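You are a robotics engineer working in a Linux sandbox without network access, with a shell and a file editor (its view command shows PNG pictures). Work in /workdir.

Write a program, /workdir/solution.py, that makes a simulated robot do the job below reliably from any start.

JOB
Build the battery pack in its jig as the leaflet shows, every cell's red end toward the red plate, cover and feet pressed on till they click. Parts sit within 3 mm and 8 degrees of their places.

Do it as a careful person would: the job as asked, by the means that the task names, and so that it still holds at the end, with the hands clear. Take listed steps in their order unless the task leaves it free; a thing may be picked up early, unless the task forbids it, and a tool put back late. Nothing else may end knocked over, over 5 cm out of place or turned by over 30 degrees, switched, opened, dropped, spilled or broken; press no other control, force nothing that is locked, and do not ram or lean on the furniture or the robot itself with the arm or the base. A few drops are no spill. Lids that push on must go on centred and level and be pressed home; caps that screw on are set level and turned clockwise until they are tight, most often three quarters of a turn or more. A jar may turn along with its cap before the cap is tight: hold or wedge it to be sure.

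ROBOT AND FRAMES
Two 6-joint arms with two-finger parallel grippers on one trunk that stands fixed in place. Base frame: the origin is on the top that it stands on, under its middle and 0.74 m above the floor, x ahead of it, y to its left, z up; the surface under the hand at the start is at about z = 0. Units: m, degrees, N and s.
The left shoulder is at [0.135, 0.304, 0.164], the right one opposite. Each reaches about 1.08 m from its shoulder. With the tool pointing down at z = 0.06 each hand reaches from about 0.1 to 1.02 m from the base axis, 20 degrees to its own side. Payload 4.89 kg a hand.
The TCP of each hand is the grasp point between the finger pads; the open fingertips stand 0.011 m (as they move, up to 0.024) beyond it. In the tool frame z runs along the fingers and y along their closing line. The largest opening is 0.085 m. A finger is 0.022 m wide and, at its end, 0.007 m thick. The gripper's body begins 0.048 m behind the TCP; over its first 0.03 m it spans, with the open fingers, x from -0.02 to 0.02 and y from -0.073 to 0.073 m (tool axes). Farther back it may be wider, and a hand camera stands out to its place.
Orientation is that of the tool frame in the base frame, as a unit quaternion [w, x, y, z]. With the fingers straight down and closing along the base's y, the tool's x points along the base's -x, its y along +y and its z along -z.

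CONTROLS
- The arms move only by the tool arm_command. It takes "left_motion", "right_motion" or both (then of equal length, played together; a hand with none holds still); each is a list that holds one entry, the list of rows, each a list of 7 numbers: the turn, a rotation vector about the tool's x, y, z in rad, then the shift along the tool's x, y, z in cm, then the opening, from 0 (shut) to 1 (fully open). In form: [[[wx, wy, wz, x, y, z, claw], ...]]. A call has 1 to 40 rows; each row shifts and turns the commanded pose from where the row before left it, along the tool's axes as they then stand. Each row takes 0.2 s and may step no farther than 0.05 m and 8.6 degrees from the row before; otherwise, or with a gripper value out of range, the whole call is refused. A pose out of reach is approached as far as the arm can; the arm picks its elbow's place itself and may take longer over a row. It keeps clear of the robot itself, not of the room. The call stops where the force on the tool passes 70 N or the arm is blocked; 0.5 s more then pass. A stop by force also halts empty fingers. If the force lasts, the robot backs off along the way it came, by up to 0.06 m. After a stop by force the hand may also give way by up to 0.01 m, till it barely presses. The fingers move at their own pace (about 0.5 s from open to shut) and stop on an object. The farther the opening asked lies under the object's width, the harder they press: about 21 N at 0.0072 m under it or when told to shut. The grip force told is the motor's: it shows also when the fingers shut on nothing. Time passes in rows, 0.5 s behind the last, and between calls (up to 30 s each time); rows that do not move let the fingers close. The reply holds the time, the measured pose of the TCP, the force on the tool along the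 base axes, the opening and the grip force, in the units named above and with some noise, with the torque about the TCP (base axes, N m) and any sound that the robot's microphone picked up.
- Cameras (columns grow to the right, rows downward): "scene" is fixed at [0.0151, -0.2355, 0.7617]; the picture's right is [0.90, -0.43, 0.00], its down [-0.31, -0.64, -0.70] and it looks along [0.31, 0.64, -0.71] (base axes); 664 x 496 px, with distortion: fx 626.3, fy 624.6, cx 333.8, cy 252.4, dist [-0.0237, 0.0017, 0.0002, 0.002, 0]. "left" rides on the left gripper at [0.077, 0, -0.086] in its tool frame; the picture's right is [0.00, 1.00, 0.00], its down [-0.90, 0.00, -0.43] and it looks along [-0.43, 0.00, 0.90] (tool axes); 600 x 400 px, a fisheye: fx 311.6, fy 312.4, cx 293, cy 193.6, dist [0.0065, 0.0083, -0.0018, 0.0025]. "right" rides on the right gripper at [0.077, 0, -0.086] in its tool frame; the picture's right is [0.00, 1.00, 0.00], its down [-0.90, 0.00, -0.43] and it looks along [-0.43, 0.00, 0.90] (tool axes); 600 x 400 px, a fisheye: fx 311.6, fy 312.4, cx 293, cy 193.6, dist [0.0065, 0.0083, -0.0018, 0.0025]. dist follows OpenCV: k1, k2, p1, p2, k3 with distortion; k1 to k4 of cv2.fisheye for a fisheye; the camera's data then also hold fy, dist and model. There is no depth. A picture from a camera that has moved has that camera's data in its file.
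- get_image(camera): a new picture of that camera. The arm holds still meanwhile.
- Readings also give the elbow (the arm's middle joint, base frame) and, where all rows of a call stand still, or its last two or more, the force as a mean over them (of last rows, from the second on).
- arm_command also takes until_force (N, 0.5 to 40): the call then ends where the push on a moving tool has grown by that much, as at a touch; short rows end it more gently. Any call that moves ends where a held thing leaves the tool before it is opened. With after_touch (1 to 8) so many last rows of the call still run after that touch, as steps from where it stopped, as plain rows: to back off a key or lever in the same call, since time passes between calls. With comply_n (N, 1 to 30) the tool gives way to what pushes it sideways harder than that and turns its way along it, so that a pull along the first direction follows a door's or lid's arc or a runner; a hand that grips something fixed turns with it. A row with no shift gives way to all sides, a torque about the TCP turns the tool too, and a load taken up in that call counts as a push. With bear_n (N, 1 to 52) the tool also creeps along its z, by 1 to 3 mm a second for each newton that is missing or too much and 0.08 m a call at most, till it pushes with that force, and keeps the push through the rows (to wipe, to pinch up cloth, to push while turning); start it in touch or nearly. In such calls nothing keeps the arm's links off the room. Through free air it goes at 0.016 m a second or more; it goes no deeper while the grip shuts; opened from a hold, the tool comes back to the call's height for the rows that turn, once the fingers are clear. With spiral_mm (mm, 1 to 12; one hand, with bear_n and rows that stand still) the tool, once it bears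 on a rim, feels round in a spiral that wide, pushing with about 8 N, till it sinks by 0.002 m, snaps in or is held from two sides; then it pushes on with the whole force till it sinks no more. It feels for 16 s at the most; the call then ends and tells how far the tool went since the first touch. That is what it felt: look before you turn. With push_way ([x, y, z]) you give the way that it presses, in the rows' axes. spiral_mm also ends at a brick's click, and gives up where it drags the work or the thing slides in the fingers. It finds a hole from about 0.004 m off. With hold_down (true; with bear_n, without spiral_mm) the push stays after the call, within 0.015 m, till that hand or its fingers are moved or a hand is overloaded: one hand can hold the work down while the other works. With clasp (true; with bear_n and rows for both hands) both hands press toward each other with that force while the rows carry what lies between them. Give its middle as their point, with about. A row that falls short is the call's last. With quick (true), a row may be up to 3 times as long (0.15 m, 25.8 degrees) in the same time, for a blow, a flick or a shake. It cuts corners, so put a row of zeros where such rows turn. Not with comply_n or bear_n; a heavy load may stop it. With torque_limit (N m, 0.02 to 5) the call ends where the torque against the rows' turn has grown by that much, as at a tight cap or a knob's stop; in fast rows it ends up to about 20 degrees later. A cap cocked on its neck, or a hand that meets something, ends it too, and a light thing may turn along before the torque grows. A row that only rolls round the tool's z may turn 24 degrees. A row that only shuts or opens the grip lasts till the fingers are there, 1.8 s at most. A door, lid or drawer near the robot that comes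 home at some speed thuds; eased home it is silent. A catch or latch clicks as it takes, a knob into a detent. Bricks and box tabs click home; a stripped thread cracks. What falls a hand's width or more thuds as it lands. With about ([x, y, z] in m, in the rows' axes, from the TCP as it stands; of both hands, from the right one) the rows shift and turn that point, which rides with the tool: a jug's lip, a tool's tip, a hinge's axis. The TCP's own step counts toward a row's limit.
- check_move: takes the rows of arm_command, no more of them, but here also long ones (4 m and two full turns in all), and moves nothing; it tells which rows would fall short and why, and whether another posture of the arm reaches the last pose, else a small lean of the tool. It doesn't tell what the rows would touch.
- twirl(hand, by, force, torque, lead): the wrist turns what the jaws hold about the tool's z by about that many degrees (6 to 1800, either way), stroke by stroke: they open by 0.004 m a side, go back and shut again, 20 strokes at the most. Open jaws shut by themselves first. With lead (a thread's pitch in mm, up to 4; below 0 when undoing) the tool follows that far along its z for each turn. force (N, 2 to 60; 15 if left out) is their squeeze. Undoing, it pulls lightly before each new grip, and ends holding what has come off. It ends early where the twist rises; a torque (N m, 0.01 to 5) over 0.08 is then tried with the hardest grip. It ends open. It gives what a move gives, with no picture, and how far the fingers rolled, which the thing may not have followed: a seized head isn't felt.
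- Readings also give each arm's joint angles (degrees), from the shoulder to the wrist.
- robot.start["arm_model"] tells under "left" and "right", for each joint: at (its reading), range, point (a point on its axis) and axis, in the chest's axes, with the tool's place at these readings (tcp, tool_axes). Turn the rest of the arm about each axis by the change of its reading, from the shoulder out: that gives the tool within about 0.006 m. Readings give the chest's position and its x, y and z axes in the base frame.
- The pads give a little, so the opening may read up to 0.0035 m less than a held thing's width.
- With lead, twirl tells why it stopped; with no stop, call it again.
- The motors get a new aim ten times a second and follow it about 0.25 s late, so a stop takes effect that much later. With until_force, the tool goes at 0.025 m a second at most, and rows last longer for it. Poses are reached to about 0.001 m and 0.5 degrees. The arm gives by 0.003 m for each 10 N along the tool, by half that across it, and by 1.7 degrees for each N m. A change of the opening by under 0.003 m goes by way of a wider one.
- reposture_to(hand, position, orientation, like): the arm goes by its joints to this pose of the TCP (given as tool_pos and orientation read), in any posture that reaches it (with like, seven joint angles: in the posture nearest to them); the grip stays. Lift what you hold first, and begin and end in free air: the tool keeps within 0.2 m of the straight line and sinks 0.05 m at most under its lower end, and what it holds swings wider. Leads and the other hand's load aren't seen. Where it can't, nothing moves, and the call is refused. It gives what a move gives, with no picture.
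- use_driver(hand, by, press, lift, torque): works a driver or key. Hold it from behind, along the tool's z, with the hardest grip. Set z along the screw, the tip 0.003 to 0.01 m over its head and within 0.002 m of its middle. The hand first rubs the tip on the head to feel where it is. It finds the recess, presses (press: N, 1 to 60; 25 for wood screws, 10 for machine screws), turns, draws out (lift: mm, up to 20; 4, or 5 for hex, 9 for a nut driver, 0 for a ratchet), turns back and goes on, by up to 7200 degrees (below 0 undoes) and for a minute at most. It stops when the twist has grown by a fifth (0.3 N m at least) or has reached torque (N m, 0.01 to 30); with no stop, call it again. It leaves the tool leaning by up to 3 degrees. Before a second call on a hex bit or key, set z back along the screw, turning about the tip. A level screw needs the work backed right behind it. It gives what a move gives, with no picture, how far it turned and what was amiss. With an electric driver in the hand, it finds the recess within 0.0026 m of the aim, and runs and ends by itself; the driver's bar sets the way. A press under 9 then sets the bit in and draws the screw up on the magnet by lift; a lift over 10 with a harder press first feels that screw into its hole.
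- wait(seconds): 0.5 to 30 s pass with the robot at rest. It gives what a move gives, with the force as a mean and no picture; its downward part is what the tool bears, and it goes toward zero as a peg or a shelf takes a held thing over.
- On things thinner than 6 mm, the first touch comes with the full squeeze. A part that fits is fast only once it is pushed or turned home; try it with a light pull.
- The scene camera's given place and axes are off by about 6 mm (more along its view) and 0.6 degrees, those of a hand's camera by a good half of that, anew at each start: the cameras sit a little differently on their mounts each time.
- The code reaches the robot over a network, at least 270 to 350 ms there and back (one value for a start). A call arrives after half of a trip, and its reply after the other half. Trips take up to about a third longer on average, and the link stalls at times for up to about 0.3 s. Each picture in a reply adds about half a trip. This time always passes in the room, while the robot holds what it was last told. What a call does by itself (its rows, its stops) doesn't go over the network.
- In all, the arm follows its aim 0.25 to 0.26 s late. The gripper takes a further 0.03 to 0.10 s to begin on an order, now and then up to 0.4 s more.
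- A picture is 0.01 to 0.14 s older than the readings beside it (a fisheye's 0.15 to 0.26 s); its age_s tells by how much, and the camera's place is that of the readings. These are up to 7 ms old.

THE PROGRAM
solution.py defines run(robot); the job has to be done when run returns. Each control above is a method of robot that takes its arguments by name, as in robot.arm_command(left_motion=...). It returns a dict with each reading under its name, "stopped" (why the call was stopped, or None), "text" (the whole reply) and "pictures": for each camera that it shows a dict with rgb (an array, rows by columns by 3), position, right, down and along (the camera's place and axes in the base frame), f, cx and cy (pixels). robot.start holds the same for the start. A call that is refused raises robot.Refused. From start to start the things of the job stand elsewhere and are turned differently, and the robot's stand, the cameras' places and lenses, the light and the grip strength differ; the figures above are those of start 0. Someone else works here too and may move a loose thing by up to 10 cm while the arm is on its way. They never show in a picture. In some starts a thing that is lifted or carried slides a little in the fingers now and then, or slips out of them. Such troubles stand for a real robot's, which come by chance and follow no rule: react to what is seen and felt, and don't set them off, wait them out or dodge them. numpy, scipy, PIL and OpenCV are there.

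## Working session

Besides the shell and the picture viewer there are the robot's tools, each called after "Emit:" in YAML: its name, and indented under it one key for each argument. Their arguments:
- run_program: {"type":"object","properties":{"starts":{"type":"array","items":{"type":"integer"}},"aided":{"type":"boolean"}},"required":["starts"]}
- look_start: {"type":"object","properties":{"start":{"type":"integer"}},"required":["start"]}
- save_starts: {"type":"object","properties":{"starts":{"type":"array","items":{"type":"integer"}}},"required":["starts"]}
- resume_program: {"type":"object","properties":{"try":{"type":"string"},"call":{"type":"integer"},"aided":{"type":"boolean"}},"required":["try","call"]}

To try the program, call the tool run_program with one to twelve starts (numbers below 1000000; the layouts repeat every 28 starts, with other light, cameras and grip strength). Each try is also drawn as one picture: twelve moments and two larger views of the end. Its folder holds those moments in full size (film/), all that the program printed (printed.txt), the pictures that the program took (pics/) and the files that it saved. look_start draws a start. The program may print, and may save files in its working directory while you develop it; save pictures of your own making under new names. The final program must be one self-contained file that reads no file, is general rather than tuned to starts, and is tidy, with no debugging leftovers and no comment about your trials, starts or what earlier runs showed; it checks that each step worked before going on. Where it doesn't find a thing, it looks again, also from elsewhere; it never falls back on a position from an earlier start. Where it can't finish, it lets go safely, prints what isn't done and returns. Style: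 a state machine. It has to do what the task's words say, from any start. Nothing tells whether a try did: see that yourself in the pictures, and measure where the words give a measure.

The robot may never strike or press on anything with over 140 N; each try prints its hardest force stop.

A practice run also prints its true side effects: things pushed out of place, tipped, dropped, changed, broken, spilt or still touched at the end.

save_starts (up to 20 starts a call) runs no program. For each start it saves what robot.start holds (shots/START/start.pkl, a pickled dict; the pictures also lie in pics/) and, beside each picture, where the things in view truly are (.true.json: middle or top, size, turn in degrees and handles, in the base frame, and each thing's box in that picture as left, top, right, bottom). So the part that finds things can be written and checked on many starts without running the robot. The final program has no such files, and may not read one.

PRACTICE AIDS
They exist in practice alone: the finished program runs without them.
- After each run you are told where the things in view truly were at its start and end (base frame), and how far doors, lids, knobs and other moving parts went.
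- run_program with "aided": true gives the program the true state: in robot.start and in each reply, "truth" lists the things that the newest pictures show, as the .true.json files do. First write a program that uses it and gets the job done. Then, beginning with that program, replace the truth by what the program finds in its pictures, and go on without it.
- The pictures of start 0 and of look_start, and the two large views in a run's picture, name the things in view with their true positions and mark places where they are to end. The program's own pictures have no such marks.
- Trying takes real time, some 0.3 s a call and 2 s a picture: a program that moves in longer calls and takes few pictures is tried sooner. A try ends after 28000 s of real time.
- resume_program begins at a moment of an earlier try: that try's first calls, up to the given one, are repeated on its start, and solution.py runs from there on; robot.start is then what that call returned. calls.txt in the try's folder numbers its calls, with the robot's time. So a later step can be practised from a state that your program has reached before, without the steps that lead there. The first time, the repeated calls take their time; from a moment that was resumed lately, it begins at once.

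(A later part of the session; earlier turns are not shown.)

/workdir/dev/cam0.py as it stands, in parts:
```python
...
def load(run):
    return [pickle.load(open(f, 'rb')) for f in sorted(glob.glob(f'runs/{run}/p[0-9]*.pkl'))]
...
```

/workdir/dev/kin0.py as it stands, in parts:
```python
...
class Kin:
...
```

```bash
cd /workdir; grep -E "^touch|^jgo" runs/007_start0/printed.txt | cut -c1-200; cat > dev/t8.py <<'EOF'
import sys; sys.path.insert(0,'dev')
from kin0 import *
st=pickle.load(open('shots/0/start.pkl','rb')); K=Kin(st,'right')
L=pickle.load(open(sys.argv[1],'rb'))
p0=np.array(L[0][1]['right_tool_pos']); c=np.zeros(3); prev=None
for tag,s in L:
    if tag!='start': c=c+np.array(tag[1])*10*[-1,1,-1]
    p=(np.array(s['right_tool_pos'])-p0)*1000
    if prev is None or np.abs(p-prev).max()>0.25 or tag[0]=='big':
        e=np.array(s['right_elbow'])-K.base
        print(tag[0],c.round(1),p.round(1),'err',(p-c).round(1),s['right_orientation'],np.array(s['right_joint angles'])[[0,1,3,4,5,6]],np.round(s['right_elbow'],4)); prev=p
EOF
python3 dev/t8.py runs/007_start0/log.pkl
```

```text
jgo r [ 0.38 -0.2   0.3 ] err [-0.4 -0.4 -0.2] [ 0.23 -0.11  0.  ]  F [-0.2, 0.3, 0.2] w 0.0854 0.0 t 2.3 
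jgo l [0.179  0.1966 0.6537] err [-0.5  1.7 -2.7] [ 0.11 -0.23  0.  ]  F [-1.2, -0.3, 0.3] w 0.0853 0.0 t 5.1 
jgo r [0.24 0.22 0.08] err [-1.8  1.6 -0.1] [-0. -0.  0.]  F [-0.5, -0.5, 0.1] w 0.0854 0.1 t 9.5 
jgo r [0.15 0.1  0.06] err [ 1.4 -1.5 -1.7] [ 0.23 -0.11 -0.  ]  F [-0.2, -0.4, 0.8] w 0.0854 0.0 t 184.9 
touch 0.0 [0.1503, 0.1, 0.0242] [0.35, -0.17, 0.53] 0.0
touch 0.1 [0.1503, 0.1001, 0.0244] [0.08, 0.0, 0.11] 0.0079
touch 0.25 [0.1488, 0.1004, 0.0243] [-0.16, 0.08, -0.08] 0.0207
touch 0.5 [0.1508, 0.0999, 0.0222] [-0.12, -0.07, 0.05] 0.0429
touch 0.75 [0.1494, 0.1027, 0.018] [0.25, -0.15, 0.96] 0.0644
touch 0.85 [0.1492, 0.1005, 0.0153] [-0.61, -0.37, 0.75] 0.0725
jgo r [0.33 0.3  0.12] err [ 0.6 -2.4 -0. ] [ 0.24 -0.4   0.08]  F [0.3, 0.3, 0.6] w 0.0083 0.1 t 239.2 
jgo r [0.33 0.3  0.12] err [0.3 0.2 1. ] [-0.08  0.24  0.  ]  F [0.3, 0.8, 0.2] w 0.0471 0.1 t 261.9 
s [0. 0. 0.] [0. 0. 0.] err [0. 0. 0.] [0.0, 0.0, 1.0, 0.0] [ 62.9  31.   90.8 121.8  90.   62.9] [ 0.153  -0.2222  0.5286]
tiny [-0.2  0.   0. ] [ 0.8 -0.5 -0.2] err [ 1.  -0.5 -0.2] [0.0, 0.0, 1.0, 0.0] [ 62.8  31.   90.8 121.8  90.   62.8] [ 0.153  -0.2222  0.5286]
tiny [-0.6  0.   0. ] [ 0.5 -1.5 -0.4] err [ 1.1 -1.5 -0.4] [0.0, 0.0, 1.0, 0.0] [ 62.8  30.9  91.  121.9  90.   62.8] [ 0.1553 -0.2244  0.5285]
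tiny [-1.8  0.   0. ] [ 0.  -2.4 -0.4] err [ 1.8 -2.4 -0.4] [0.0, 0.0, 1.0, 0.0] [ 62.8  30.8  91.2 121.9  90.   62.8] [ 0.1502 -0.2256  0.5283]
tiny [-2.  0.  0.] [ 0.  -2.2  0.8] err [ 2.  -2.2  0.8] [0.0, 0.0, 1.0, 0.0] [ 62.8  30.7  91.1 121.8  90.   62.8] [ 0.155  -0.2224  0.5323]
tiny [-2.2  0.   0. ] [-0.6 -0.9  0.7] err [ 1.6 -0.9  0.7] [0.0, 0.0, 1.0, 0.0] [ 62.9  30.8  90.9 121.7  90.   62.9] [ 0.1534 -0.2233  0.5293]
tiny [-2.4  0.   0. ] [-1.  -1.9  0.6] err [ 1.4 -1.9  0.6] [0.0, 0.0, 1.0, 0.0] [ 62.9  30.7  91.1 121.8  90.   62.9] [ 0.153  -0.226   0.5312]
tiny [-3.  0.  0.] [-1.1 -1.8  1.4] err [ 1.9 -1.8  1.4] [0.0, 0.0, 1.0, 0.0] [ 62.9  30.6  91.1 121.7  90.   62.9] [ 0.1514 -0.2241  0.5275]
tiny [-3.4  0.   0. ] [-1.9 -1.5  0.5] err [ 1.5 -1.5  0.5] [0.0, 0.0, 1.0, 0.0] [ 63.   30.7  91.1 121.8  90.   63. ] [ 0.1552 -0.2243  0.5282]
tiny [-3.6  0.   0. ] [-1.4 -1.6 -0.1] err [ 2.2 -1.6 -0.1] [0.0, 0.0, 1.0, 0.0] [ 62.9  30.8  91.1 121.9  90.   62.9] [ 0.1552 -0.2243  0.5282]
tiny [-3.6  0.   0. ] [-1.5 -1.8 -1.2] err [ 2.1 -1.8 -1.2] [0.0, 0.0, 1.0, 0.0] [ 62.9  30.9  91.2 122.   90.   62.9] [ 0.1552 -0.2243  0.5282]
tiny [-3.4  0.   0. ] [-1.5 -1.7  0. ] err [ 1.9 -1.7  0. ] [0.0, 0.0, 1.0, 0.0] [ 62.9  30.8  91.1 121.9  90.   62.9] [ 0.1552 -0.2243  0.5282]
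tiny [-2.6  0.   0. ] [-0.5 -2.2  0.1] err [ 2.1 -2.2  0.1] [0.0, 0.0, 1.0, 0.0] [ 62.8  30.8  91.2 121.9  90.   62.8] [ 0.1552 -0.2243  0.5282]
tiny [-2.2  0.   0. ] [ 0.4 -2.5  0.9] err [ 2.6 -2.5  0.9] [0.0, 0.0, 1.0, 0.0] [ 62.7  30.7  91.1 121.8  90.   62.7] [ 0.1545 -0.226   0.5284]
tiny [-2.  0.  0.] [-0.7 -2.1  0.9] err [ 1.3 -2.1  0.9] [0.0, 0.0, 1.0, 0.0] [ 62.8  30.7  91.1 121.8  90.   62.8] [ 0.1495 -0.2218  0.5292]
tiny [-1.8  0.   0. ] [ 0.  -1.  -0.3] err [ 1.8 -1.  -0.3] [0.0, 0.0, 1.0, 0.0] [ 62.8  30.9  90.9 121.8  90.   62.8] [ 0.1528 -0.2236  0.5278]
tiny [-1.4  0.   0. ] [ 0.5 -2.1  0.1] err [ 1.9 -2.1  0.1] [0.0, 0.0, 1.0, 0.0] [ 62.7  30.8  91.1 121.9  90.   62.7] [ 0.1525 -0.2245  0.5273]
tiny [-1.2  0.   0. ] [ 0.2 -1.8  0.6] err [ 1.4 -1.8  0.6] [0.0, 0.0, 1.0, 0.0] [ 62.8  30.7  91.1 121.8  90.   62.8] [ 0.1525 -0.2245  0.5273]
tiny [-1.  0.  0.] [ 0.7 -0.9  0.5] err [ 1.7 -0.9  0.5] [0.0, 0.0, 1.0, 0.0] [ 62.8  30.9  90.9 121.7  90.   62.8] [ 0.1506 -0.22    0.5315]
tiny [-0.8  0.   0. ] [ 1.1 -1.2  0. ] err [ 1.9 -1.2  0. ] [0.0, 0.0, 1.0, 0.0] [ 62.7  30.9  90.9 121.8  90.   62.7] [ 0.1506 -0.22    0.5315]
tiny [-0.4  0.   0. ] [ 0.6 -2.2 -0.2] err [ 1.  -2.2 -0.2] [0.0, 0.0, 1.0, 0.0] [ 62.7  30.8  91.1 121.9  90.   62.7] [ 0.1525 -0.2233  0.5279]
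tiny [0. 0. 0.] [ 2.  -1.9  0.1] err [ 2.  -1.9  0.1] [0.0, 0.0, 1.0, 0.0] [ 62.6  30.9  91.  121.8  90.   62.6] [ 0.1544 -0.2244  0.5323]
tiny [0.  0.2 0. ] [ 0.8 -1.1  0.1] err [ 0.8 -1.3  0.1] [0.0, 0.0, 1.0, 0.0] [ 62.8  30.9  90.9 121.8  90.   62.7] [ 0.1544 -0.2244  0.5323]
tiny [0.  0.4 0. ] [ 2.3 -0.6 -0.3] err [ 2.3 -1.  -0.3] [0.0, 0.0, 1.0, 0.0] [ 62.6  31.   90.8 121.8  90.   62.6] [ 0.1528 -0.2235  0.528 ]
tiny [0.  1.4 0. ] [ 3.4 -0.3 -0.2] err [ 3.4 -1.7 -0.2] [0.0, 0.0, 1.0, 0.0] [ 62.6  31.1  90.6 121.7  90.   62.6] [ 0.1568 -0.2227  0.5255]
tiny [0.  1.6 0. ] [2. 0. 0.] err [ 2.  -1.6  0. ] [0.0, 0.0, 1.0, 0.0] [ 62.7  31.1  90.6 121.7  90.   62.7] [ 0.1539 -0.2208  0.5292]
tiny [0.  2.2 0. ] [ 1.4  1.4 -0.2] err [ 1.4 -0.8 -0.2] [0.0, 0.0, 1.0, 0.0] [ 62.8  31.2  90.4 121.6  90.   62.8] [ 0.1565 -0.2198  0.528 ]
tiny [0.  2.8 0. ] [ 2.5  0.8 -0.2] err [ 2.5 -2.  -0.2] [0.0, 0.0, 1.0, 0.0] [ 62.7  31.2  90.4 121.6  90.   62.7] [ 0.1568 -0.22    0.5275]
tiny [0.  3.6 0. ] [1.6 1.4 0. ] err [ 1.6 -2.2  0. ] [0.0, 0.0, 1.0, 0.0] [ 62.8  31.2  90.4 121.6  90.   62.8] [ 0.1541 -0.2209  0.5274]
tiny [0.  3.8 0. ] [2.1 2.3 1. ] err [ 2.1 -1.5  1. ] [0.0, 0.0, 1.0, 0.0] [ 62.8  31.3  90.2 121.4  90.   62.8] [ 0.1535 -0.2215  0.5277]
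tiny [0.  3.8 0. ] [ 1.9  2.5 -0.4] err [ 1.9 -1.3 -0.4] [0.0, 0.0, 1.0, 0.0] [ 62.8  31.3  90.2 121.6  90.   62.8] [ 0.1529 -0.2197  0.5272]
tiny [0. 3. 0.] [ 2.5  1.5 -0.2] err [ 2.5 -1.5 -0.2] [0.0, 0.0, 1.0, 0.0] [ 62.7  31.3  90.4 121.6  90.   62.7] [ 0.1562 -0.2202  0.5239]
tiny [0.  2.8 0. ] [2.5 0.7 0.6] err [ 2.5 -2.1  0.6] [0.0, 0.0, 1.0, 0.0] [ 62.7  31.1  90.5 121.6  90.   62.7] [ 0.1501 -0.2219  0.5281]
tiny [0.  2.6 0. ] [1.5 1.3 0.7] err [ 1.5 -1.3  0.7] [0.0, 0.0, 1.0, 0.0] [ 62.8  31.1  90.4 121.6  90.   62.8] [ 0.1568 -0.2192  0.5279]
tiny [0.  2.2 0. ] [2.6 0.6 0.5] err [ 2.6 -1.6  0.5] [0.0, 0.0, 1.0, 0.0] [ 62.7  31.1  90.5 121.6  90.   62.7] [ 0.1554 -0.2195  0.5259]
tiny [0.  1.8 0. ] [ 1.8 -0.4  0.6] err [ 1.8 -2.2  0.6] [0.0, 0.0, 1.0, 0.0] [ 62.7  31.   90.7 121.7  90.   62.7] [ 0.155  -0.2221  0.5301]
tiny [0.  1.2 0. ] [2.4 0.9 0.6] err [ 2.4 -0.3  0.6] [0.0, 0.0, 1.0, 0.0] [ 62.7  31.1  90.4 121.6  90.   62.7] [ 0.157  -0.2196  0.5262]
tiny [0. 1. 0.] [ 2.3 -0.4  0.4] err [ 2.3 -1.4  0.4] [0.0, 0.0, 1.0, 0.0] [ 62.7  31.   90.7 121.7  90.   62.7] [ 0.1538 -0.222   0.528 ]
tiny [0.  0.4 0. ] [ 3.  -0.8  0.5] err [ 3.  -1.2  0.5] [0.0, 0.0, 1.0, 0.0] [ 62.6  31.   90.7 121.7  90.   62.6] [ 0.1538 -0.222   0.528 ]
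tiny [0.  0.2 0. ] [ 1.9 -1.3 -0.2] err [ 1.9 -1.5 -0.2] [0.0, 0.0, 1.0, 0.0] [ 62.7  30.9  90.9 121.8  90.   62.7] [ 0.1519 -0.2237  0.5299]
tiny [ 0.  -0.  -0.4] [ 2.1 -1.3 -1.1] err [ 2.1 -1.3 -0.7] [0.0, 0.0, 1.0, 0.0] [ 62.7  31.   90.9 121.9  90.   62.7] [ 0.1542 -0.2238  0.528 ]
tiny [ 0.  -0.  -0.8] [ 0.5 -1.9 -0.9] err [ 0.5 -1.9 -0.1] [0.0, 0.0, 1.0, 0.0] [ 62.7  30.9  91.1 122.   90.   62.7] [ 0.1532 -0.2241  0.5299]
tiny [ 0. -0. -1.] [ 1.8 -2.1 -1.4] err [ 1.8 -2.1 -0.4] [0.0, 0.0, 1.0, 0.0] [ 62.6  30.9  91.1 122.   90.   62.6] [ 0.1532 -0.2241  0.5299]
tiny [ 0.  -0.  -1.4] [ 1.9 -1.1 -1.2] err [ 1.9 -1.1  0.2] [0.0, 0.0, 1.0, 0.0] [ 62.7  31.   90.9 121.9  90.   62.7] [ 0.1563 -0.222   0.5301]
tiny [ 0.  -0.  -2.6] [ 2.  -1.2 -2.1] err [ 2.  -1.2  0.5] [0.0, 0.0, 1.0, 0.0] [ 62.7  31.1  91.  122.1  90.   62.7] [ 0.1542 -0.2197  0.5304]
tiny [ 0. -0. -3.] [ 2.  -1.2 -3.2] err [ 2.  -1.2 -0.2] [0.0, 0.0, 1.0, 0.0] [ 62.7  31.2  91.1 122.2  90.   62.7] [ 0.1569 -0.2223  0.5263]
tiny [ 0. -0. -4.] [ 1.1 -0.8 -3.3] err [ 1.1 -0.8  0.7] [0.0, 0.0, 1.0, 0.0] [ 62.7  31.2  91.  122.2  90.   62.7] [ 0.1528 -0.2213  0.5318]
tiny [ 0.  -0.  -3.8] [ 2.  -1.3 -3.4] err [ 2.  -1.3  0.4] [0.0, 0.0, 1.0, 0.0] [ 62.6  31.2  91.1 122.2  90.   62.6] [ 0.1528 -0.2213  0.5318]
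tiny [ 0.  -0.  -3.4] [ 1.7 -2.2 -3.4] err [ 1.7 -2.2  0. ] [0.0, 0.0, 1.0, 0.0] [ 62.6  31.   91.3 122.3  90.   62.6] [ 0.1534 -0.2209  0.5283]
tiny [ 0. -0. -3.] [ 1.6 -2.2 -2.4] err [ 1.6 -2.2  0.6] [0.0, 0.0, 1.0, 0.0] [ 62.6  31.   91.2 122.2  90.   62.6] [ 0.1539 -0.2251  0.5263]
tiny [ 0.  -0.  -2.6] [ 2.  -1.3 -2.2] err [ 2.  -1.3  0.4] [0.0, 0.0, 1.0, 0.0] [ 62.7  31.1  91.  122.1  90.   62.6] [ 0.1555 -0.2202  0.5285]
tiny [ 0.  -0.  -2.4] [ 1.1 -0.9 -2.3] err [ 1.1 -0.9  0.1] [0.0, 0.0, 1.0, 0.0] [ 62.7  31.1  91.  122.1  90.   62.7] [ 0.1509 -0.2217  0.5248]
tiny [ 0.  -0.  -2.2] [ 2.2 -1.4 -1.5] err [ 2.2 -1.4  0.7] [0.0, 0.0, 1.0, 0.0] [ 62.6  31.   91.  122.   90.   62.6] [ 0.1509 -0.2217  0.5248]
tiny [ 0. -0. -2.] [ 1.1 -1.  -1.5] err [ 1.1 -1.   0.5] [0.0, 0.0, 1.0, 0.0] [ 62.8  31.   90.9 122.   90.   62.7] [ 0.1509 -0.2217  0.5248]
tiny [ 0.  -0.  -1.4] [ 2.2 -1.6 -1.6] err [ 2.2 -1.6 -0.2] [0.0, 0.0, 1.0, 0.0] [ 62.6  31.   91.  122.   90.   62.6] [ 0.1509 -0.2217  0.5248]
tiny [ 0.  -0.  -0.8] [ 1.7 -2.4 -0.8] err [ 1.7 -2.4  0. ] [0.0, 0.0, 1.0, 0.0] [ 62.6  30.8  91.1 122.   90.   62.6] [ 0.1549 -0.2248  0.5306]
tiny [ 0.  -0.  -0.6] [ 2.  -1.4 -0.7] err [ 2.  -1.4 -0.1] [0.0, 0.0, 1.0, 0.0] [ 62.6  31.   90.9 121.9  90.   62.6] [ 0.1555 -0.2254  0.5284]
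tiny [ 0.  -0.  -0.2] [ 1.9 -1.3  0.2] err [ 1.9 -1.3  0.4] [0.0, 0.0, 1.0, 0.0] [ 62.7  30.9  90.9 121.8  90.   62.6] [ 0.1514 -0.2205  0.5303]
tiny [ 0. -0.  0.] [ 2.6 -0.3  0.3] err [ 2.6 -0.3  0.3] [0.0, 0.0, 1.0, 0.0] [ 62.7  31.   90.7 121.7  90.   62.7] [ 0.1558 -0.2227  0.5257]
force [-0.2 -0.   0. ] [ 2.5 -1.5 -0.1] err [ 2.7 -1.5 -0.1] [0.0, 0.0, 1.0, 0.0] [ 62.6  30.9  90.9 121.8  90.   62.6] [ 0.1552 -0.2213  0.5268]
force [-0.4 -0.   0. ] [ 2.3 -2.5 -0.3] err [ 2.7 -2.5 -0.3] [0.0, 0.0, 1.0, 0.0] [ 62.6  30.8  91.1 121.9  90.   62.6] [ 0.1539 -0.2273  0.5252]
force [-0.6 -0.   0. ] [ 1.  -1.9  0. ] err [ 1.6 -1.9 -0. ] [0.0, 0.0, 1.0, 0.0] [ 62.7  30.8  91.  121.9  90.   62.7] [ 0.1539 -0.2243  0.5305]
force [-0.8 -0.   0. ] [ 0.3 -1.4 -0.1] err [ 1.1 -1.4 -0.1] [0.0, 0.0, 1.0, 0.0] [ 62.8  30.9  91.  121.9  90.   62.8] [ 0.1544 -0.2223  0.5249]
force [-1.6 -0.   0. ] [ 0.7 -0.5 -0.1] err [ 2.3 -0.5 -0.1] [0.0, 0.0, 1.0, 0.0] [ 62.8  31.   90.8 121.8  90.   62.8] [ 0.1565 -0.2237  0.5257]
force [-1.8 -0.   0. ] [ 0.8 -0.5  0.8] err [ 2.6 -0.5  0.8] [0.0, 0.0, 1.0, 0.0] [ 62.8  30.9  90.8 121.7  90.   62.8] [ 0.1531 -0.2214  0.527 ]
force [-2.   0.2  0. ] [-0.1 -0.1  0.6] err [ 1.9 -0.3  0.6] [0.0, 0.0, 1.0, 0.0] [ 62.9  30.9  90.7 121.7  90.   62.9] [ 0.1514 -0.2238  0.528 ]
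force [-2.   0.6  0. ] [-1.1  0.4  0.7] err [ 0.9 -0.2  0.7] [0.0, 0.0, 1.0, 0.0] [ 63.   31.   90.7 121.6  90.   63. ] [ 0.1514 -0.2238  0.528 ]
force [-2.   0.8  0. ] [-0.2 -0.2 -0.5] err [ 1.8 -1.  -0.5] [0.0, 0.0, 1.0, 0.0] [ 62.9  31.   90.8 121.8  90.   62.9] [ 0.1515 -0.2226  0.5293]
force [-2.   1.6  0. ] [0.  0.  0.7] err [ 2.  -1.6  0.7] [0.0, 0.0, 1.0, 0.0] [ 62.9  30.9  90.7 121.7  90.   62.9] [ 0.1516 -0.2227  0.5266]
force [-2.   1.8  0. ] [0.1 0.8 0.4] err [ 2.1 -1.   0.4] [0.0, 0.0, 1.0, 0.0] [ 62.9  31.1  90.5 121.6  90.   62.9] [ 0.153  -0.221   0.5283]
force [-2.  2.  0.] [0.9 1.7 0.6] err [ 2.9 -0.3  0.6] [0.0, 0.0, 1.0, 0.0] [ 62.9  31.2  90.3 121.5  90.   62.9] [ 0.1543 -0.2233  0.5287]
force [-2.   2.  -0.2] [0.2 0.8 0.6] err [ 2.2 -1.2  0.8] [0.0, 0.0, 1.0, 0.0] [ 62.9  31.1  90.6 121.6  90.   62.9] [ 0.1557 -0.2246  0.5297]
force [-2.   2.  -0.4] [ 0.4  0.7 -0.5] err [ 2.4 -1.3 -0.1] [0.0, 0.0, 1.0, 0.0] [ 62.9  31.1  90.6 121.7  90.   62.9] [ 0.154  -0.2219  0.5289]
force [-2.   2.  -1.2] [ 0.   0.9 -1.5] err [ 2.  -1.1 -0.3] [0.0, 0.0, 1.0, 0.0] [ 62.9  31.2  90.6 121.9  90.   62.9] [ 0.154  -0.2219  0.5289]
force [-2.   2.  -1.4] [ 0.7  1.4 -2.5] err [ 2.7 -0.6 -1.1] [0.0, 0.0, 1.0, 0.0] [ 62.9  31.4  90.6 121.9  90.   62.9] [ 0.1517 -0.2205  0.5275]
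force [-2.   2.  -1.8] [ 0.6  1.6 -1.4] err [ 2.6 -0.4  0.4] [0.0, 0.0, 1.0, 0.0] [ 62.9  31.3  90.5 121.8  90.   62.9] [ 0.1556 -0.2219  0.527 ]
force [-2.  2. -2.] [ 0.1  0.5 -1.6] err [ 2.1 -1.5  0.4] [0.0, 0.0, 1.0, 0.0] [ 62.9  31.2  90.7 121.9  90.   62.9] [ 0.1536 -0.2216  0.5288]
big [-2.  2. 28.] [ 1.4  0.8 28.3] err [ 3.4 -1.2  0.3] [0.0, 0.0, 1.0, 0.001] [ 62.8  29.2  88.9 118.2  90.   62.8] [ 0.1474 -0.2309  0.5344]
big [-2.  2. -2.] [ 1.1  0.  -1.1] err [ 3.1 -2.   0.9] [0.0, 0.0, 1.0, 0.0] [ 62.8  31.1  90.7 121.8  90.   62.8] [ 0.1529 -0.2197  0.5267]
big [-2.  2. 28.] [ 1.2  0.3 28.3] err [ 3.2 -1.7  0.3] [0.0, 0.0, 1.0, 0.0] [ 62.8  29.2  89.  118.2  90.   62.8] [ 0.1478 -0.2327  0.5346]
big [-2.  2. -2.] [ 0.9  1.1 -1.1] err [ 2.9 -0.9  0.9] [0.0, 0.0, 1.0, 0.0] [ 62.8  31.2  90.6 121.7  90.   62.8] [ 0.1545 -0.2202  0.5289]
big [-2.  2. 28.] [ 0.2 -0.8 27. ] err [ 2.2 -2.8 -1. ] [0.0, 0.0, 1.0, 0.0] [ 62.8  29.1  89.3 118.4  90.   62.8] [ 0.1479 -0.2307  0.5359]
big [-2.  2. -2.] [-0.8 -1.7 -2.2] err [ 1.2 -3.7 -0.2] [0.0, 0.0, 1.0, -0.001] [ 62.9  31.   91.2 122.1  90.   62.9] [ 0.1543 -0.2205  0.5299]
big [-2.  2. 28.] [-1.  -1.  27.8] err [ 1.  -3.  -0.2] [0.0, 0.0, 1.0, 0.0] [ 62.9  29.   89.4 118.4  90.   62.9] [ 0.1478 -0.2333  0.5336]
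big [-2.  2. -2.] [-1.1  0.2 -2.9] err [ 0.9 -1.8 -0.9] [0.0, 0.0, 1.0, -0.001] [ 63.   31.2  90.8 122.   90.   63. ] [ 0.1532 -0.2204  0.5263]
big [ -2. -88.  -2.] [  1.2 -89.6  -2.6] err [ 3.2 -1.6 -0.6] [0.0, 0.0, 1.0, 0.002] [ 58.6  21.3 106.6 128.1  89.9  58.6] [ 0.1362 -0.2841  0.5585]
big [-2.  2. -2.] [ 1.3 -0.5 -3.5] err [ 3.3 -2.5 -1.5] [0.0, 0.0, 1.0, -0.002] [ 62.8  31.3  90.7 121.9  90.1  62.8] [ 0.1549 -0.2202  0.5255]
big [ -2. -88.  -2.] [  2.3 -92.8  -2.6] err [ 4.3 -4.8 -0.6] [0.0, 0.0, 1.0, 0.003] [ 58.3  21.  107.1 128.3  89.9  58.3] [ 0.1328 -0.2861  0.5619]
big [-2.  2. -2.] [ 1.1  0.2 -2.7] err [ 3.1 -1.8 -0.7] [0.0, 0.0, 1.0, -0.002] [ 62.8  31.3  90.6 121.7  90.1  62.8] [ 0.1556 -0.2218  0.5267]
big [ -2. -88.  -2.] [ -0.4 -90.1   1.5] err [ 1.6 -2.1  3.5] [0.0, 0.0, 1.0, 0.002] [ 58.7  20.9 106.5 127.6  89.9  58.7] [ 0.1351 -0.288   0.5629]
big [-2.  2. -2.] [ 0.7  3.1 -2.7] err [ 2.7  1.1 -0.7] [0.0, 0.0, 1.0, -0.002] [ 63.   31.6  90.1 121.6  90.1  63. ] [ 0.1537 -0.2188  0.5279]
big [ -2. -88.  -2.] [ -1.  -90.5  -3.1] err [ 1.  -2.5 -1.1] [0.0, 0.0, 1.0, 0.002] [ 58.7  21.2 106.9 128.2  89.9  58.7] [ 0.134  -0.2838  0.5607]
big [-2.  2. -2.] [-2.   1.9 -2.7] err [-0.  -0.1 -0.7] [0.0, 0.0, 1.0, -0.002] [ 63.1  31.4  90.4 121.7  90.1  63.1] [ 0.1503 -0.219   0.5267]
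```

```bash
cd /workdir; ls; ls dev runs; cat dev/kin0.py
```

```text
dev
pics
runs
shots
solution.py
start0
view
dev:
base0.py
cal006.npy
cam0.py
kin0.py
t1.py
t2.py
t3.py
t4.py
t5.py
t6.py
t7.py
t8.py

runs:
002_start2
004_start0
005_start0
006_start0
007_start0
import numpy as np, cv2, pickle, os, time, re
from scipy.spatial.transform import Rotation as Rot

UP = np.array([0., 0., 1.])
def rot(axis, deg):
    return Rot.from_rotvec(np.asarray(axis, float) * np.radians(deg)).as_matrix()
def quat_R(q): return Rot.from_quat([q[1], q[2], q[3], q[0]]).as_matrix()
def tool_frame(yaw=0., pitch=0., roll=0.):
    """yaw about base z; pitch>0 swings the fingers toward the yawed +x"""
    return rot(UP, yaw) @ rot([0, 1, 0], -pitch) @ rot([1, 0, 0], roll) @ np.diag([-1., 1., -1.])

class Kin:
    UPPER, FORE, SIDE, WRIST, TOOL = 0.425, 0.392, 0.134, 0.1, 0.242
    def __init__(s, start, hand):
        m = start['arm_model'][hand]
        s.base = np.array(start['chest position']) + m['point'][0]
        s.sign = -1. if hand == 'left' else 1.
        r = np.array(m['range']); s.lo, s.hi = r[[0, 1, 3, 4, 5, 6], 0], r[[0, 1, 3, 4, 5, 6], 1]
    def chain(s, q):
        a = np.radians(q); phi = s.sign * a[0]
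        e = np.array([np.cos(phi), np.sin(phi), 0.]); n = s.sign * np.array([-e[1], e[0], 0.])
        d = lambda t: e * np.sin(t) + UP * np.cos(t)
        u, f, tw = d(a[1]), d(a[1] + a[2]), np.pi / 2 + a[1] + a[2] - a[3]
        w, v = d(tw), d(tw + np.pi / 2)
        z = v * np.sin(a[4]) + n * np.cos(a[4])
        return e, n, u, f, w, z
    def fk(s, q):
        e, n, u, f, w, z = s.chain(q)
        p = s.base + u * s.UPPER + f * s.FORE + n * s.SIDE + w * s.WRIST + z * s.TOOL
        t = s.sign * np.radians(q[5])
        x = -w * np.cos(t) + np.cross(z, -w) * np.sin(t)
        return p, np.column_stack([x, np.cross(z, x), z])
    def ik(s, p, R):
        z = R[:, 2]; W = p - z * s.TOOL - s.base
        r = np.hypot(W[0], W[1])
        if r <= s.SIDE: return None
        phi = np.arctan2(W[1], W[0]) - s.sign * np.arcsin(s.SIDE / r)
        e = np.array([np.cos(phi), np.sin(phi), 0.]); n = s.sign * np.array([-e[1], e[0], 0.])
        tw = np.arctan2(z @ e, z[2]) % (2 * np.pi) - np.pi / 2
        w = e * np.sin(tw) + UP * np.cos(tw)
        X = W - w * s.WRIST; a, b = X @ e, X[2]
        c = (a * a + b * b - s.UPPER ** 2 - s.FORE ** 2) / (2 * s.UPPER * s.FORE)
        if abs(c) > 1: return None
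        q3 = np.arccos(c); q2 = np.arctan2(a, b) - np.arctan2(s.FORE * np.sin(q3), s.UPPER + s.FORE * c)
        t = np.arctan2(R[:, 0] @ np.cross(z, -w), R[:, 0] @ -w)
        return np.degrees([s.sign * phi, q2, q3, np.pi / 2 + q2 + q3 - tw, np.arccos(np.clip(z @ n, -1, 1)), s.sign * t])
    def capsules(s, q):
        e, n, u, f, w, z = s.chain(q); p, R = s.fk(q); B = s.base
        E = B + u * s.UPPER; W1 = E + f * s.FORE; W2 = W1 + n * s.SIDE; W3 = W2 + w * s.WRIST
        T = lambda x, y, k: p + R @ [x, y, k]
        c = [(B - UP * 0.16, B - UP * 0.13, 0.075), (B - UP * 0.1, B + UP * 0.02, 0.06), (B + n * 0.038, B + n * 0.158, 0.06),
             (B + n * 0.138, B + n * 0.138 + u * 0.4, 0.05), (E + n * 0.027, E + n * 0.147, 0.055),
             (E + n * 0.007, W1 + n * 0.007, 0.038), (W1 - n * 0.013, W1 + n * 0.127, 0.04),
             (W2 - w * 0.01, W2 + w * 0.11, 0.04), (W3 - z * 0.02, W3 + z * 0.06, 0.04),
             (T(0, 0, -0.16), T(0, 0, -0.085), 0.042), (T(0.04, 0, -0.1), T(0.08, 0, -0.095), 0.024),
             (T(0, -0.05, -0.04), T(0, 0.05, -0.04), 0.022), (T(0, 0, -0.04), T(0, 0, 0.005), 0.016)]
        return np.array([a for a, _, _ in c]), np.array([b for _, b, _ in c]), np.array([r for _, _, r in c])

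def gaps(A, B):
    a0, a1, ra = A; b0, b1, rb = B
    d1 = (a1 - a0)[:, None]; d2 = (b1 - b0)[None]; r = a0[:, None] - b0[None]
    a = (d1 * d1).sum(-1); e = (d2 * d2).sum(-1); b = (d1 * d2).sum(-1); c = (d1 * r).sum(-1); f = (d2 * r).sum(-1)
    s = np.clip((b * f - c * e) / (a * e - b * b + 1e-12), 0, 1)
    t = np.clip((b * s + f) / e, 0, 1); s = np.clip((b * t - c) / a, 0, 1)
    return np.linalg.norm(r + d1 * s[..., None] - d2 * t[..., None], axis=-1) - ra[:, None] - rb[None]

def rows_between(poses, claw):
    out = []
    for (p0, R0), (p1, R1) in zip(poses, poses[1:]):
        out.append([*map(float, Rot.from_matrix(R0.T @ R1).as_rotvec()), *map(float, R0.T @ (p1 - p0) * 100), float(claw)])
    return out
def line(a, b, step=0.04, turn=8., n=None):
    (p0, R0), (p1, R1) = a, b
    rv = Rot.from_matrix(R0.T @ R1).as_rotvec()
    n = n or int(max(1, np.ceil(np.linalg.norm(p1 - p0) / step), np.ceil(np.degrees(np.linalg.norm(rv)) / turn)))
    return [(p0 + (p1 - p0) * i / n, R0 @ Rot.from_rotvec(rv * i / n).as_matrix()) for i in range(n + 1)]

class Dev:
    def __init__(s, robot):
        s.r = robot; s.last = robot.start; s.n = 0
        s.k = {h: Kin(robot.start, h) for h in ('left', 'right')}
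        s.claw = {h: min(1., robot.start[h + '_gripper_width'] / 0.085) for h in s.k}
    def pose(s, h): return np.array(s.last[h + '_tool_pos'], float), quat_R(s.last[h + '_orientation'])
    def q(s, h): return np.array(s.last[h + '_joint angles'])[[0, 1, 3, 4, 5, 6]]
    def cmd(s, h, rows, **kw):
        for i in range(0, len(rows), 40):
            s.last = r = s.r.arm_command(**{h + '_motion': [rows[i:i + 40]]}, **kw); s.claw[h] = rows[-1][6]
        return r
    def jpath(s, h, q1):
        q0 = s.k[h].ik(*s.pose(h)); n = 1
        while True:
            P = [s.k[h].fk(q0 + (q1 - q0) * i / n) for i in range(n + 1)]
            rows = np.array(rows_between(P, 0))
            if np.linalg.norm(rows[:, :3], axis=1).max() < np.radians(8.4) and np.linalg.norm(rows[:, 3:6], axis=1).max() < 4.8: return P
            n += 1
    def jgo(s, h, q1, claw=None):
        P = s.jpath(h, np.array(q1, float))
        r = s.cmd(h, rows_between(P, s.claw[h] if claw is None else claw)); s.show(h, P[-1], 'jgo'); return r
    def pgo(s, h, p, R, claw=None): return s.jgo(h, s.k[h].ik(np.array(p, float), R), claw)
    def go(s, h, p, R=None, claw=None, step=0.04, still=0, **kw):
        a = s.pose(h); b = (np.array(p, float), a[1] if R is None else R); c = s.claw[h] if claw is None else claw
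        r = s.cmd(h, rows_between(line(a, b, step), c) + [[0.] * 6 + [c]] * still, **kw); s.show(h, b); return r
    def show(s, h, aim, tag='go'):
        p, R = aim; p1, R1 = s.pose(h); r = s.last
        extra = {k: v for k, v in r.items() if k not in s.r.start and k not in ('truth',) and 'allow' not in k}
        print(tag, h[0], p.round(4), 'err', ((p1 - p) * 1000).round(1), np.degrees(Rot.from_matrix(R1 @ R.T).as_rotvec()).round(2), r['stopped'] or '', 'F', r[h + '_contact_force'], 'w', r[h + '_gripper_width'], r[h + '_gripper_force'], 't', r['time'], extra or '')
    def wait(s, t=0.5):
        s.last = s.r.wait(seconds=t); return s.last
    def pic(s, cam, name=None):
        r = s.r.get_image(camera=cam); p = r['pictures'][cam]
        pickle.dump(dict(pic=p, state={k: v for k, v in s.last.items() if k != 'pictures'}, truth=r.get('truth')), open(f'p{s.n:03d}_{name or cam}.pkl', 'wb')); s.n += 1
        return p
```

```bash
cd /workdir; cat dev/cam0.py; cat dev/t3.py; cat dev/t7.py | head -120
```

```text
import numpy as np, cv2, pickle, glob
from scipy.spatial.transform import Rotation as Rot
from scipy.optimize import least_squares
class View:
    def __init__(s, pic, cal=np.zeros(6)):
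        s.pic = pic; s.rgb = pic['rgb']
        U, _, Vt = np.linalg.svd(np.column_stack([pic['right'], pic['down'], pic['along']])); s.R0 = U @ Vt; s.p0 = np.array(pic['position'])
        s.set(cal)
    def set(s, cal):
        s.R = s.R0 @ Rot.from_rotvec(cal[3:6]).as_matrix(); s.p = s.p0 + s.R0 @ cal[:3]; return s
    def project(s, P):
        c = (np.asarray(P, float) - s.p) @ s.R; k = s.pic['dist']
        r = np.hypot(c[..., 0], c[..., 1]) + 1e-12; t = np.arctan2(r, c[..., 2]); t2 = t * t
        d = t * (1 + t2 * (k[0] + t2 * (k[1] + t2 * (k[2] + t2 * k[3])))) / r
        return np.stack([s.pic['f'] * c[..., 0] * d + s.pic['cx'], s.pic['fy'] * c[..., 1] * d + s.pic['cy']], -1)
    def ray(s, uv):
        uv = np.asarray(uv, float); k = s.pic['dist']
        x = (uv[..., 0] - s.pic['cx']) / s.pic['f']; y = (uv[..., 1] - s.pic['cy']) / s.pic['fy']; d = np.hypot(x, y) + 1e-12; t = d.copy()
        for _ in range(6):
            t2 = t * t; t = d / (1 + t2 * (k[0] + t2 * (k[1] + t2 * (k[2] + t2 * k[3]))))
        return np.stack([x / d * np.sin(t), y / d * np.sin(t), np.cos(t)], -1) @ s.R.T
    def on_plane(s, uv, z):
        d = s.ray(uv); return s.p + d * ((z - s.p[2]) / d[..., 2])[..., None]
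    def sample(s, P, img=None, interp=cv2.INTER_CUBIC):
        uv = s.project(P).astype(np.float32)
        return cv2.remap(s.rgb if img is None else img, uv[..., 0], uv[..., 1], interp)
def grid(x0, x1, y0, y1, z, res):
    """picture rows run to -x, columns to -y: as seen from the robot"""
    X, Y = np.meshgrid(np.arange(x1, x0, -res), np.arange(y1, y0, -res), indexing='ij')
    return np.stack([X, Y, np.full_like(X, z)], -1)
def load(run):
    return [pickle.load(open(f, 'rb')) for f in sorted(glob.glob(f'runs/{run}/p[0-9]*.pkl'))]
def gam(im, g=0.6): return (255 * (np.clip(im, 0, 255) / 255.) ** g).astype(np.uint8)
def save(name, rgb): cv2.imwrite(f'view/{name}.png', np.ascontiguousarray(rgb[..., ::-1]))
import sys; sys.path.insert(0,'dev')
from cam0 import *
D=load('006_start0'); V=[View(d['pic']) for d in D[:19]]
M=np.array([[x,y,0.008] for y in (0.122,0.1946,0.2672,0.1726,0.2452,0.3179) for x in (0.2242,0.2458)])
res=0.0002
def tmpl(kind):
    g=np.arange(-30,31)*res; X,Y=np.meshgrid(g,g,indexing='ij')
    t=((abs(X)<0.001)&(abs(Y)<0.0045))
    if kind=='+': t=t|((abs(Y)<0.001)&(abs(X)<0.0045))
    return cv2.GaussianBlur(t.astype(np.float32),(0,0),2)
def peak(c):
    i,j=np.unravel_index(c.argmax(),c.shape)
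    if not(0<i<c.shape[0]-1 and 0<j<c.shape[1]-1): return None
    f=lambda a,b,d:(a-d)/(2*(a-2*b+d))
    return i+f(*c[i-1:i+2,j]),j+f(*c[i,j-1:j+2]),c[i,j]
def find(v,p,kind,n):
    g=np.arange(-30-n,31+n)*res; X,Y=np.meshgrid(g+p[0],g+p[1],indexing='ij'); P=np.stack([X,Y,X*0+p[2]],-1)
    im=v.sample(P).astype(np.float32)
    s=im[...,0]-(im[...,1]+im[...,2])/2 if kind=='+' else im.mean(-1)
    r=peak(cv2.matchTemplate(s,tmpl(kind),cv2.TM_CCOEFF_NORMED))
    if r is None: return None
    return p+[(r[0]-n)*res,(r[1]-n)*res,0],r[2]
cal=np.zeros(6)
for it,n in enumerate((45,15,10)):
    obs=[]
    for i,v in enumerate(V):
        v.set(cal)
        for k,p in enumerate(M):
            r=find(v,p,'+' if k<6 else '-',n)
            if r is not None and r[1]>0.88: obs.append((i,k,v.project(r[0]),r[1]))
    I=np.array([o[0] for o in obs]);K=np.array([o[1] for o in obs]);U=np.array([o[2] for o in obs])
    def f(x):
        P=x[6:].reshape(-1,3); out=np.zeros_like(U)
        for i,v in enumerate(V): out[I==i]=v.set(x[:6]).project(P[K[I==i]])-U[I==i]
        return out.ravel()
    s=least_squares(f,np.r_[cal,M.ravel()],loss='soft_l1',f_scale=0.3,x_scale=1e-3); cal=s.x[:6]; M=s.x[6:].reshape(-1,3)
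    r=f(s.x).reshape(-1,2); print(len(obs),'rms',np.sqrt((r**2).mean()),np.median(abs(r)),cal[:3]*1000,np.degrees(cal[3:]))
print((M*1000).round(2))
for i in range(19): print(i,(I==i).sum(),r[I==i].mean(0).round(2),r[I==i].std(0).round(2))
np.save('dev/cal006.npy',cal)
import sys; sys.path.insert(0,'dev')
from cam0 import *
from kin0 import *
D=load('006_start0'); cal=np.load('dev/cal006.npy'); V=[View(d['pic'],cal) for d in D]
def prof(v,axis,a0,a1,b0,b1,z,res=0.0002):
    a=np.arange(a0,a1,res); A,B=np.meshgrid(a,np.linspace(b0,b1,20))
    P=np.stack([A,B,A*0+z] if axis=='x' else [B,A,A*0+z],-1)
    return a,v.sample(P,v.rgb.astype(np.float32).mean(-1)).mean(0)
W=1700; rows=[]
def plot(a,ps,lo,hi,step=0.001,lab=5):
    im=np.full((190,W,3),255,np.uint8); X=lambda t:((t-a[0])/(a[-1]-a[0])*W)
    for t in np.arange(np.ceil(a[0]/step)*step,a[-1],step):
        big=round(t/step)%lab==0; cv2.line(im,(int(X(t)),0),(int(X(t)),190),(170,170,170) if big else (225,225,225))
        if big: cv2.putText(im,f'{t*1000:.0f}',(int(X(t))-12,185),0,0.45,(0,0,0))
    for p,c in zip(ps,[(255,0,0),(0,150,0),(0,0,255),(200,0,200)]):
        cv2.polylines(im,[np.int32(np.c_[X(a),170-(p-lo)/(hi-lo)*170])],False,c,1,cv2.LINE_AA)
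    rows.append(im)
def pp(vs,*args,lo=5,hi=70,**kw):
    r=[prof(V[i],*args) for i in vs]; plot(r[0][0],[x[1] for x in r],lo,hi,**kw)
pp([1,6,7],'x',0.205,0.275,0.21,0.232,0.018)
pp([0,8,10],'y',0.095,0.2,0.26,0.262,0.0178)
pp([2,5,12],'y',0.25,0.345,0.26,0.262,0.0178)
pp([0,8,7],'y',0.095,0.2,0.229,0.233,0.0145)
pp([2,5,6],'y',0.25,0.345,0.229,0.233,0.0145)
pp([26,27,29],'y',0.5,0.62,0.28,0.32,0.0,lo=40,hi=150,step=0.002)
pp([24,25,23],'x',0.48,0.6,0.36,0.4,0.0,lo=40,hi=150,step=0.002)
save('a',np.vstack(rows))
st=pickle.load(open('shots/0/start.pkl','rb')); K={h:Kin(st,h) for h in ('left','right')}
names='base sh bulge upper elbow fore w1 w2 w3 grip cam knuck fing'.split()
for h,P,text,ql,qr in pickle.load(open('runs/006_start0/probes.pkl','rb')):
    m=re.search(r'\(row (\d+): (.*?);',text)
    if not m: 
        g=min(gaps(K[h].capsules(K[h].ik(*p)),K['left'].capsules(ql))[(slice(None),slice(None)) if h=='right' else (slice(6,None),slice(0,4))].min() for p in P[1:] if K[h].ik(*p) is not None); print(h[0],'free',round(g*1000),end=' | '); continue
    i=int(m.group(1)); o=[]
    for p in (P[i-1],P[i]):
        q=K[h].ik(*p)
        if q is None: o.append('noik'); continue
        A=K[h].capsules(q)
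        if h=='right': G=gaps(A,K['left'].capsules(ql))
        else:
            G=gaps(A,A); 
            for a in range(13):
                for b in range(13):
                    if not(a>=5 and b<=(5 if a>=9 else 3 if a>=6 else 2)): G[a,b]=1
        a,b=np.unravel_index(G.argmin(),G.shape); o.append(f'{G.min()*1000:.0f}')
    print(h[0],i,m.group(2)[-10:],'/'.join(o),names[a],names[b],'' if q is None else int(q[2]),end=' | ')
```

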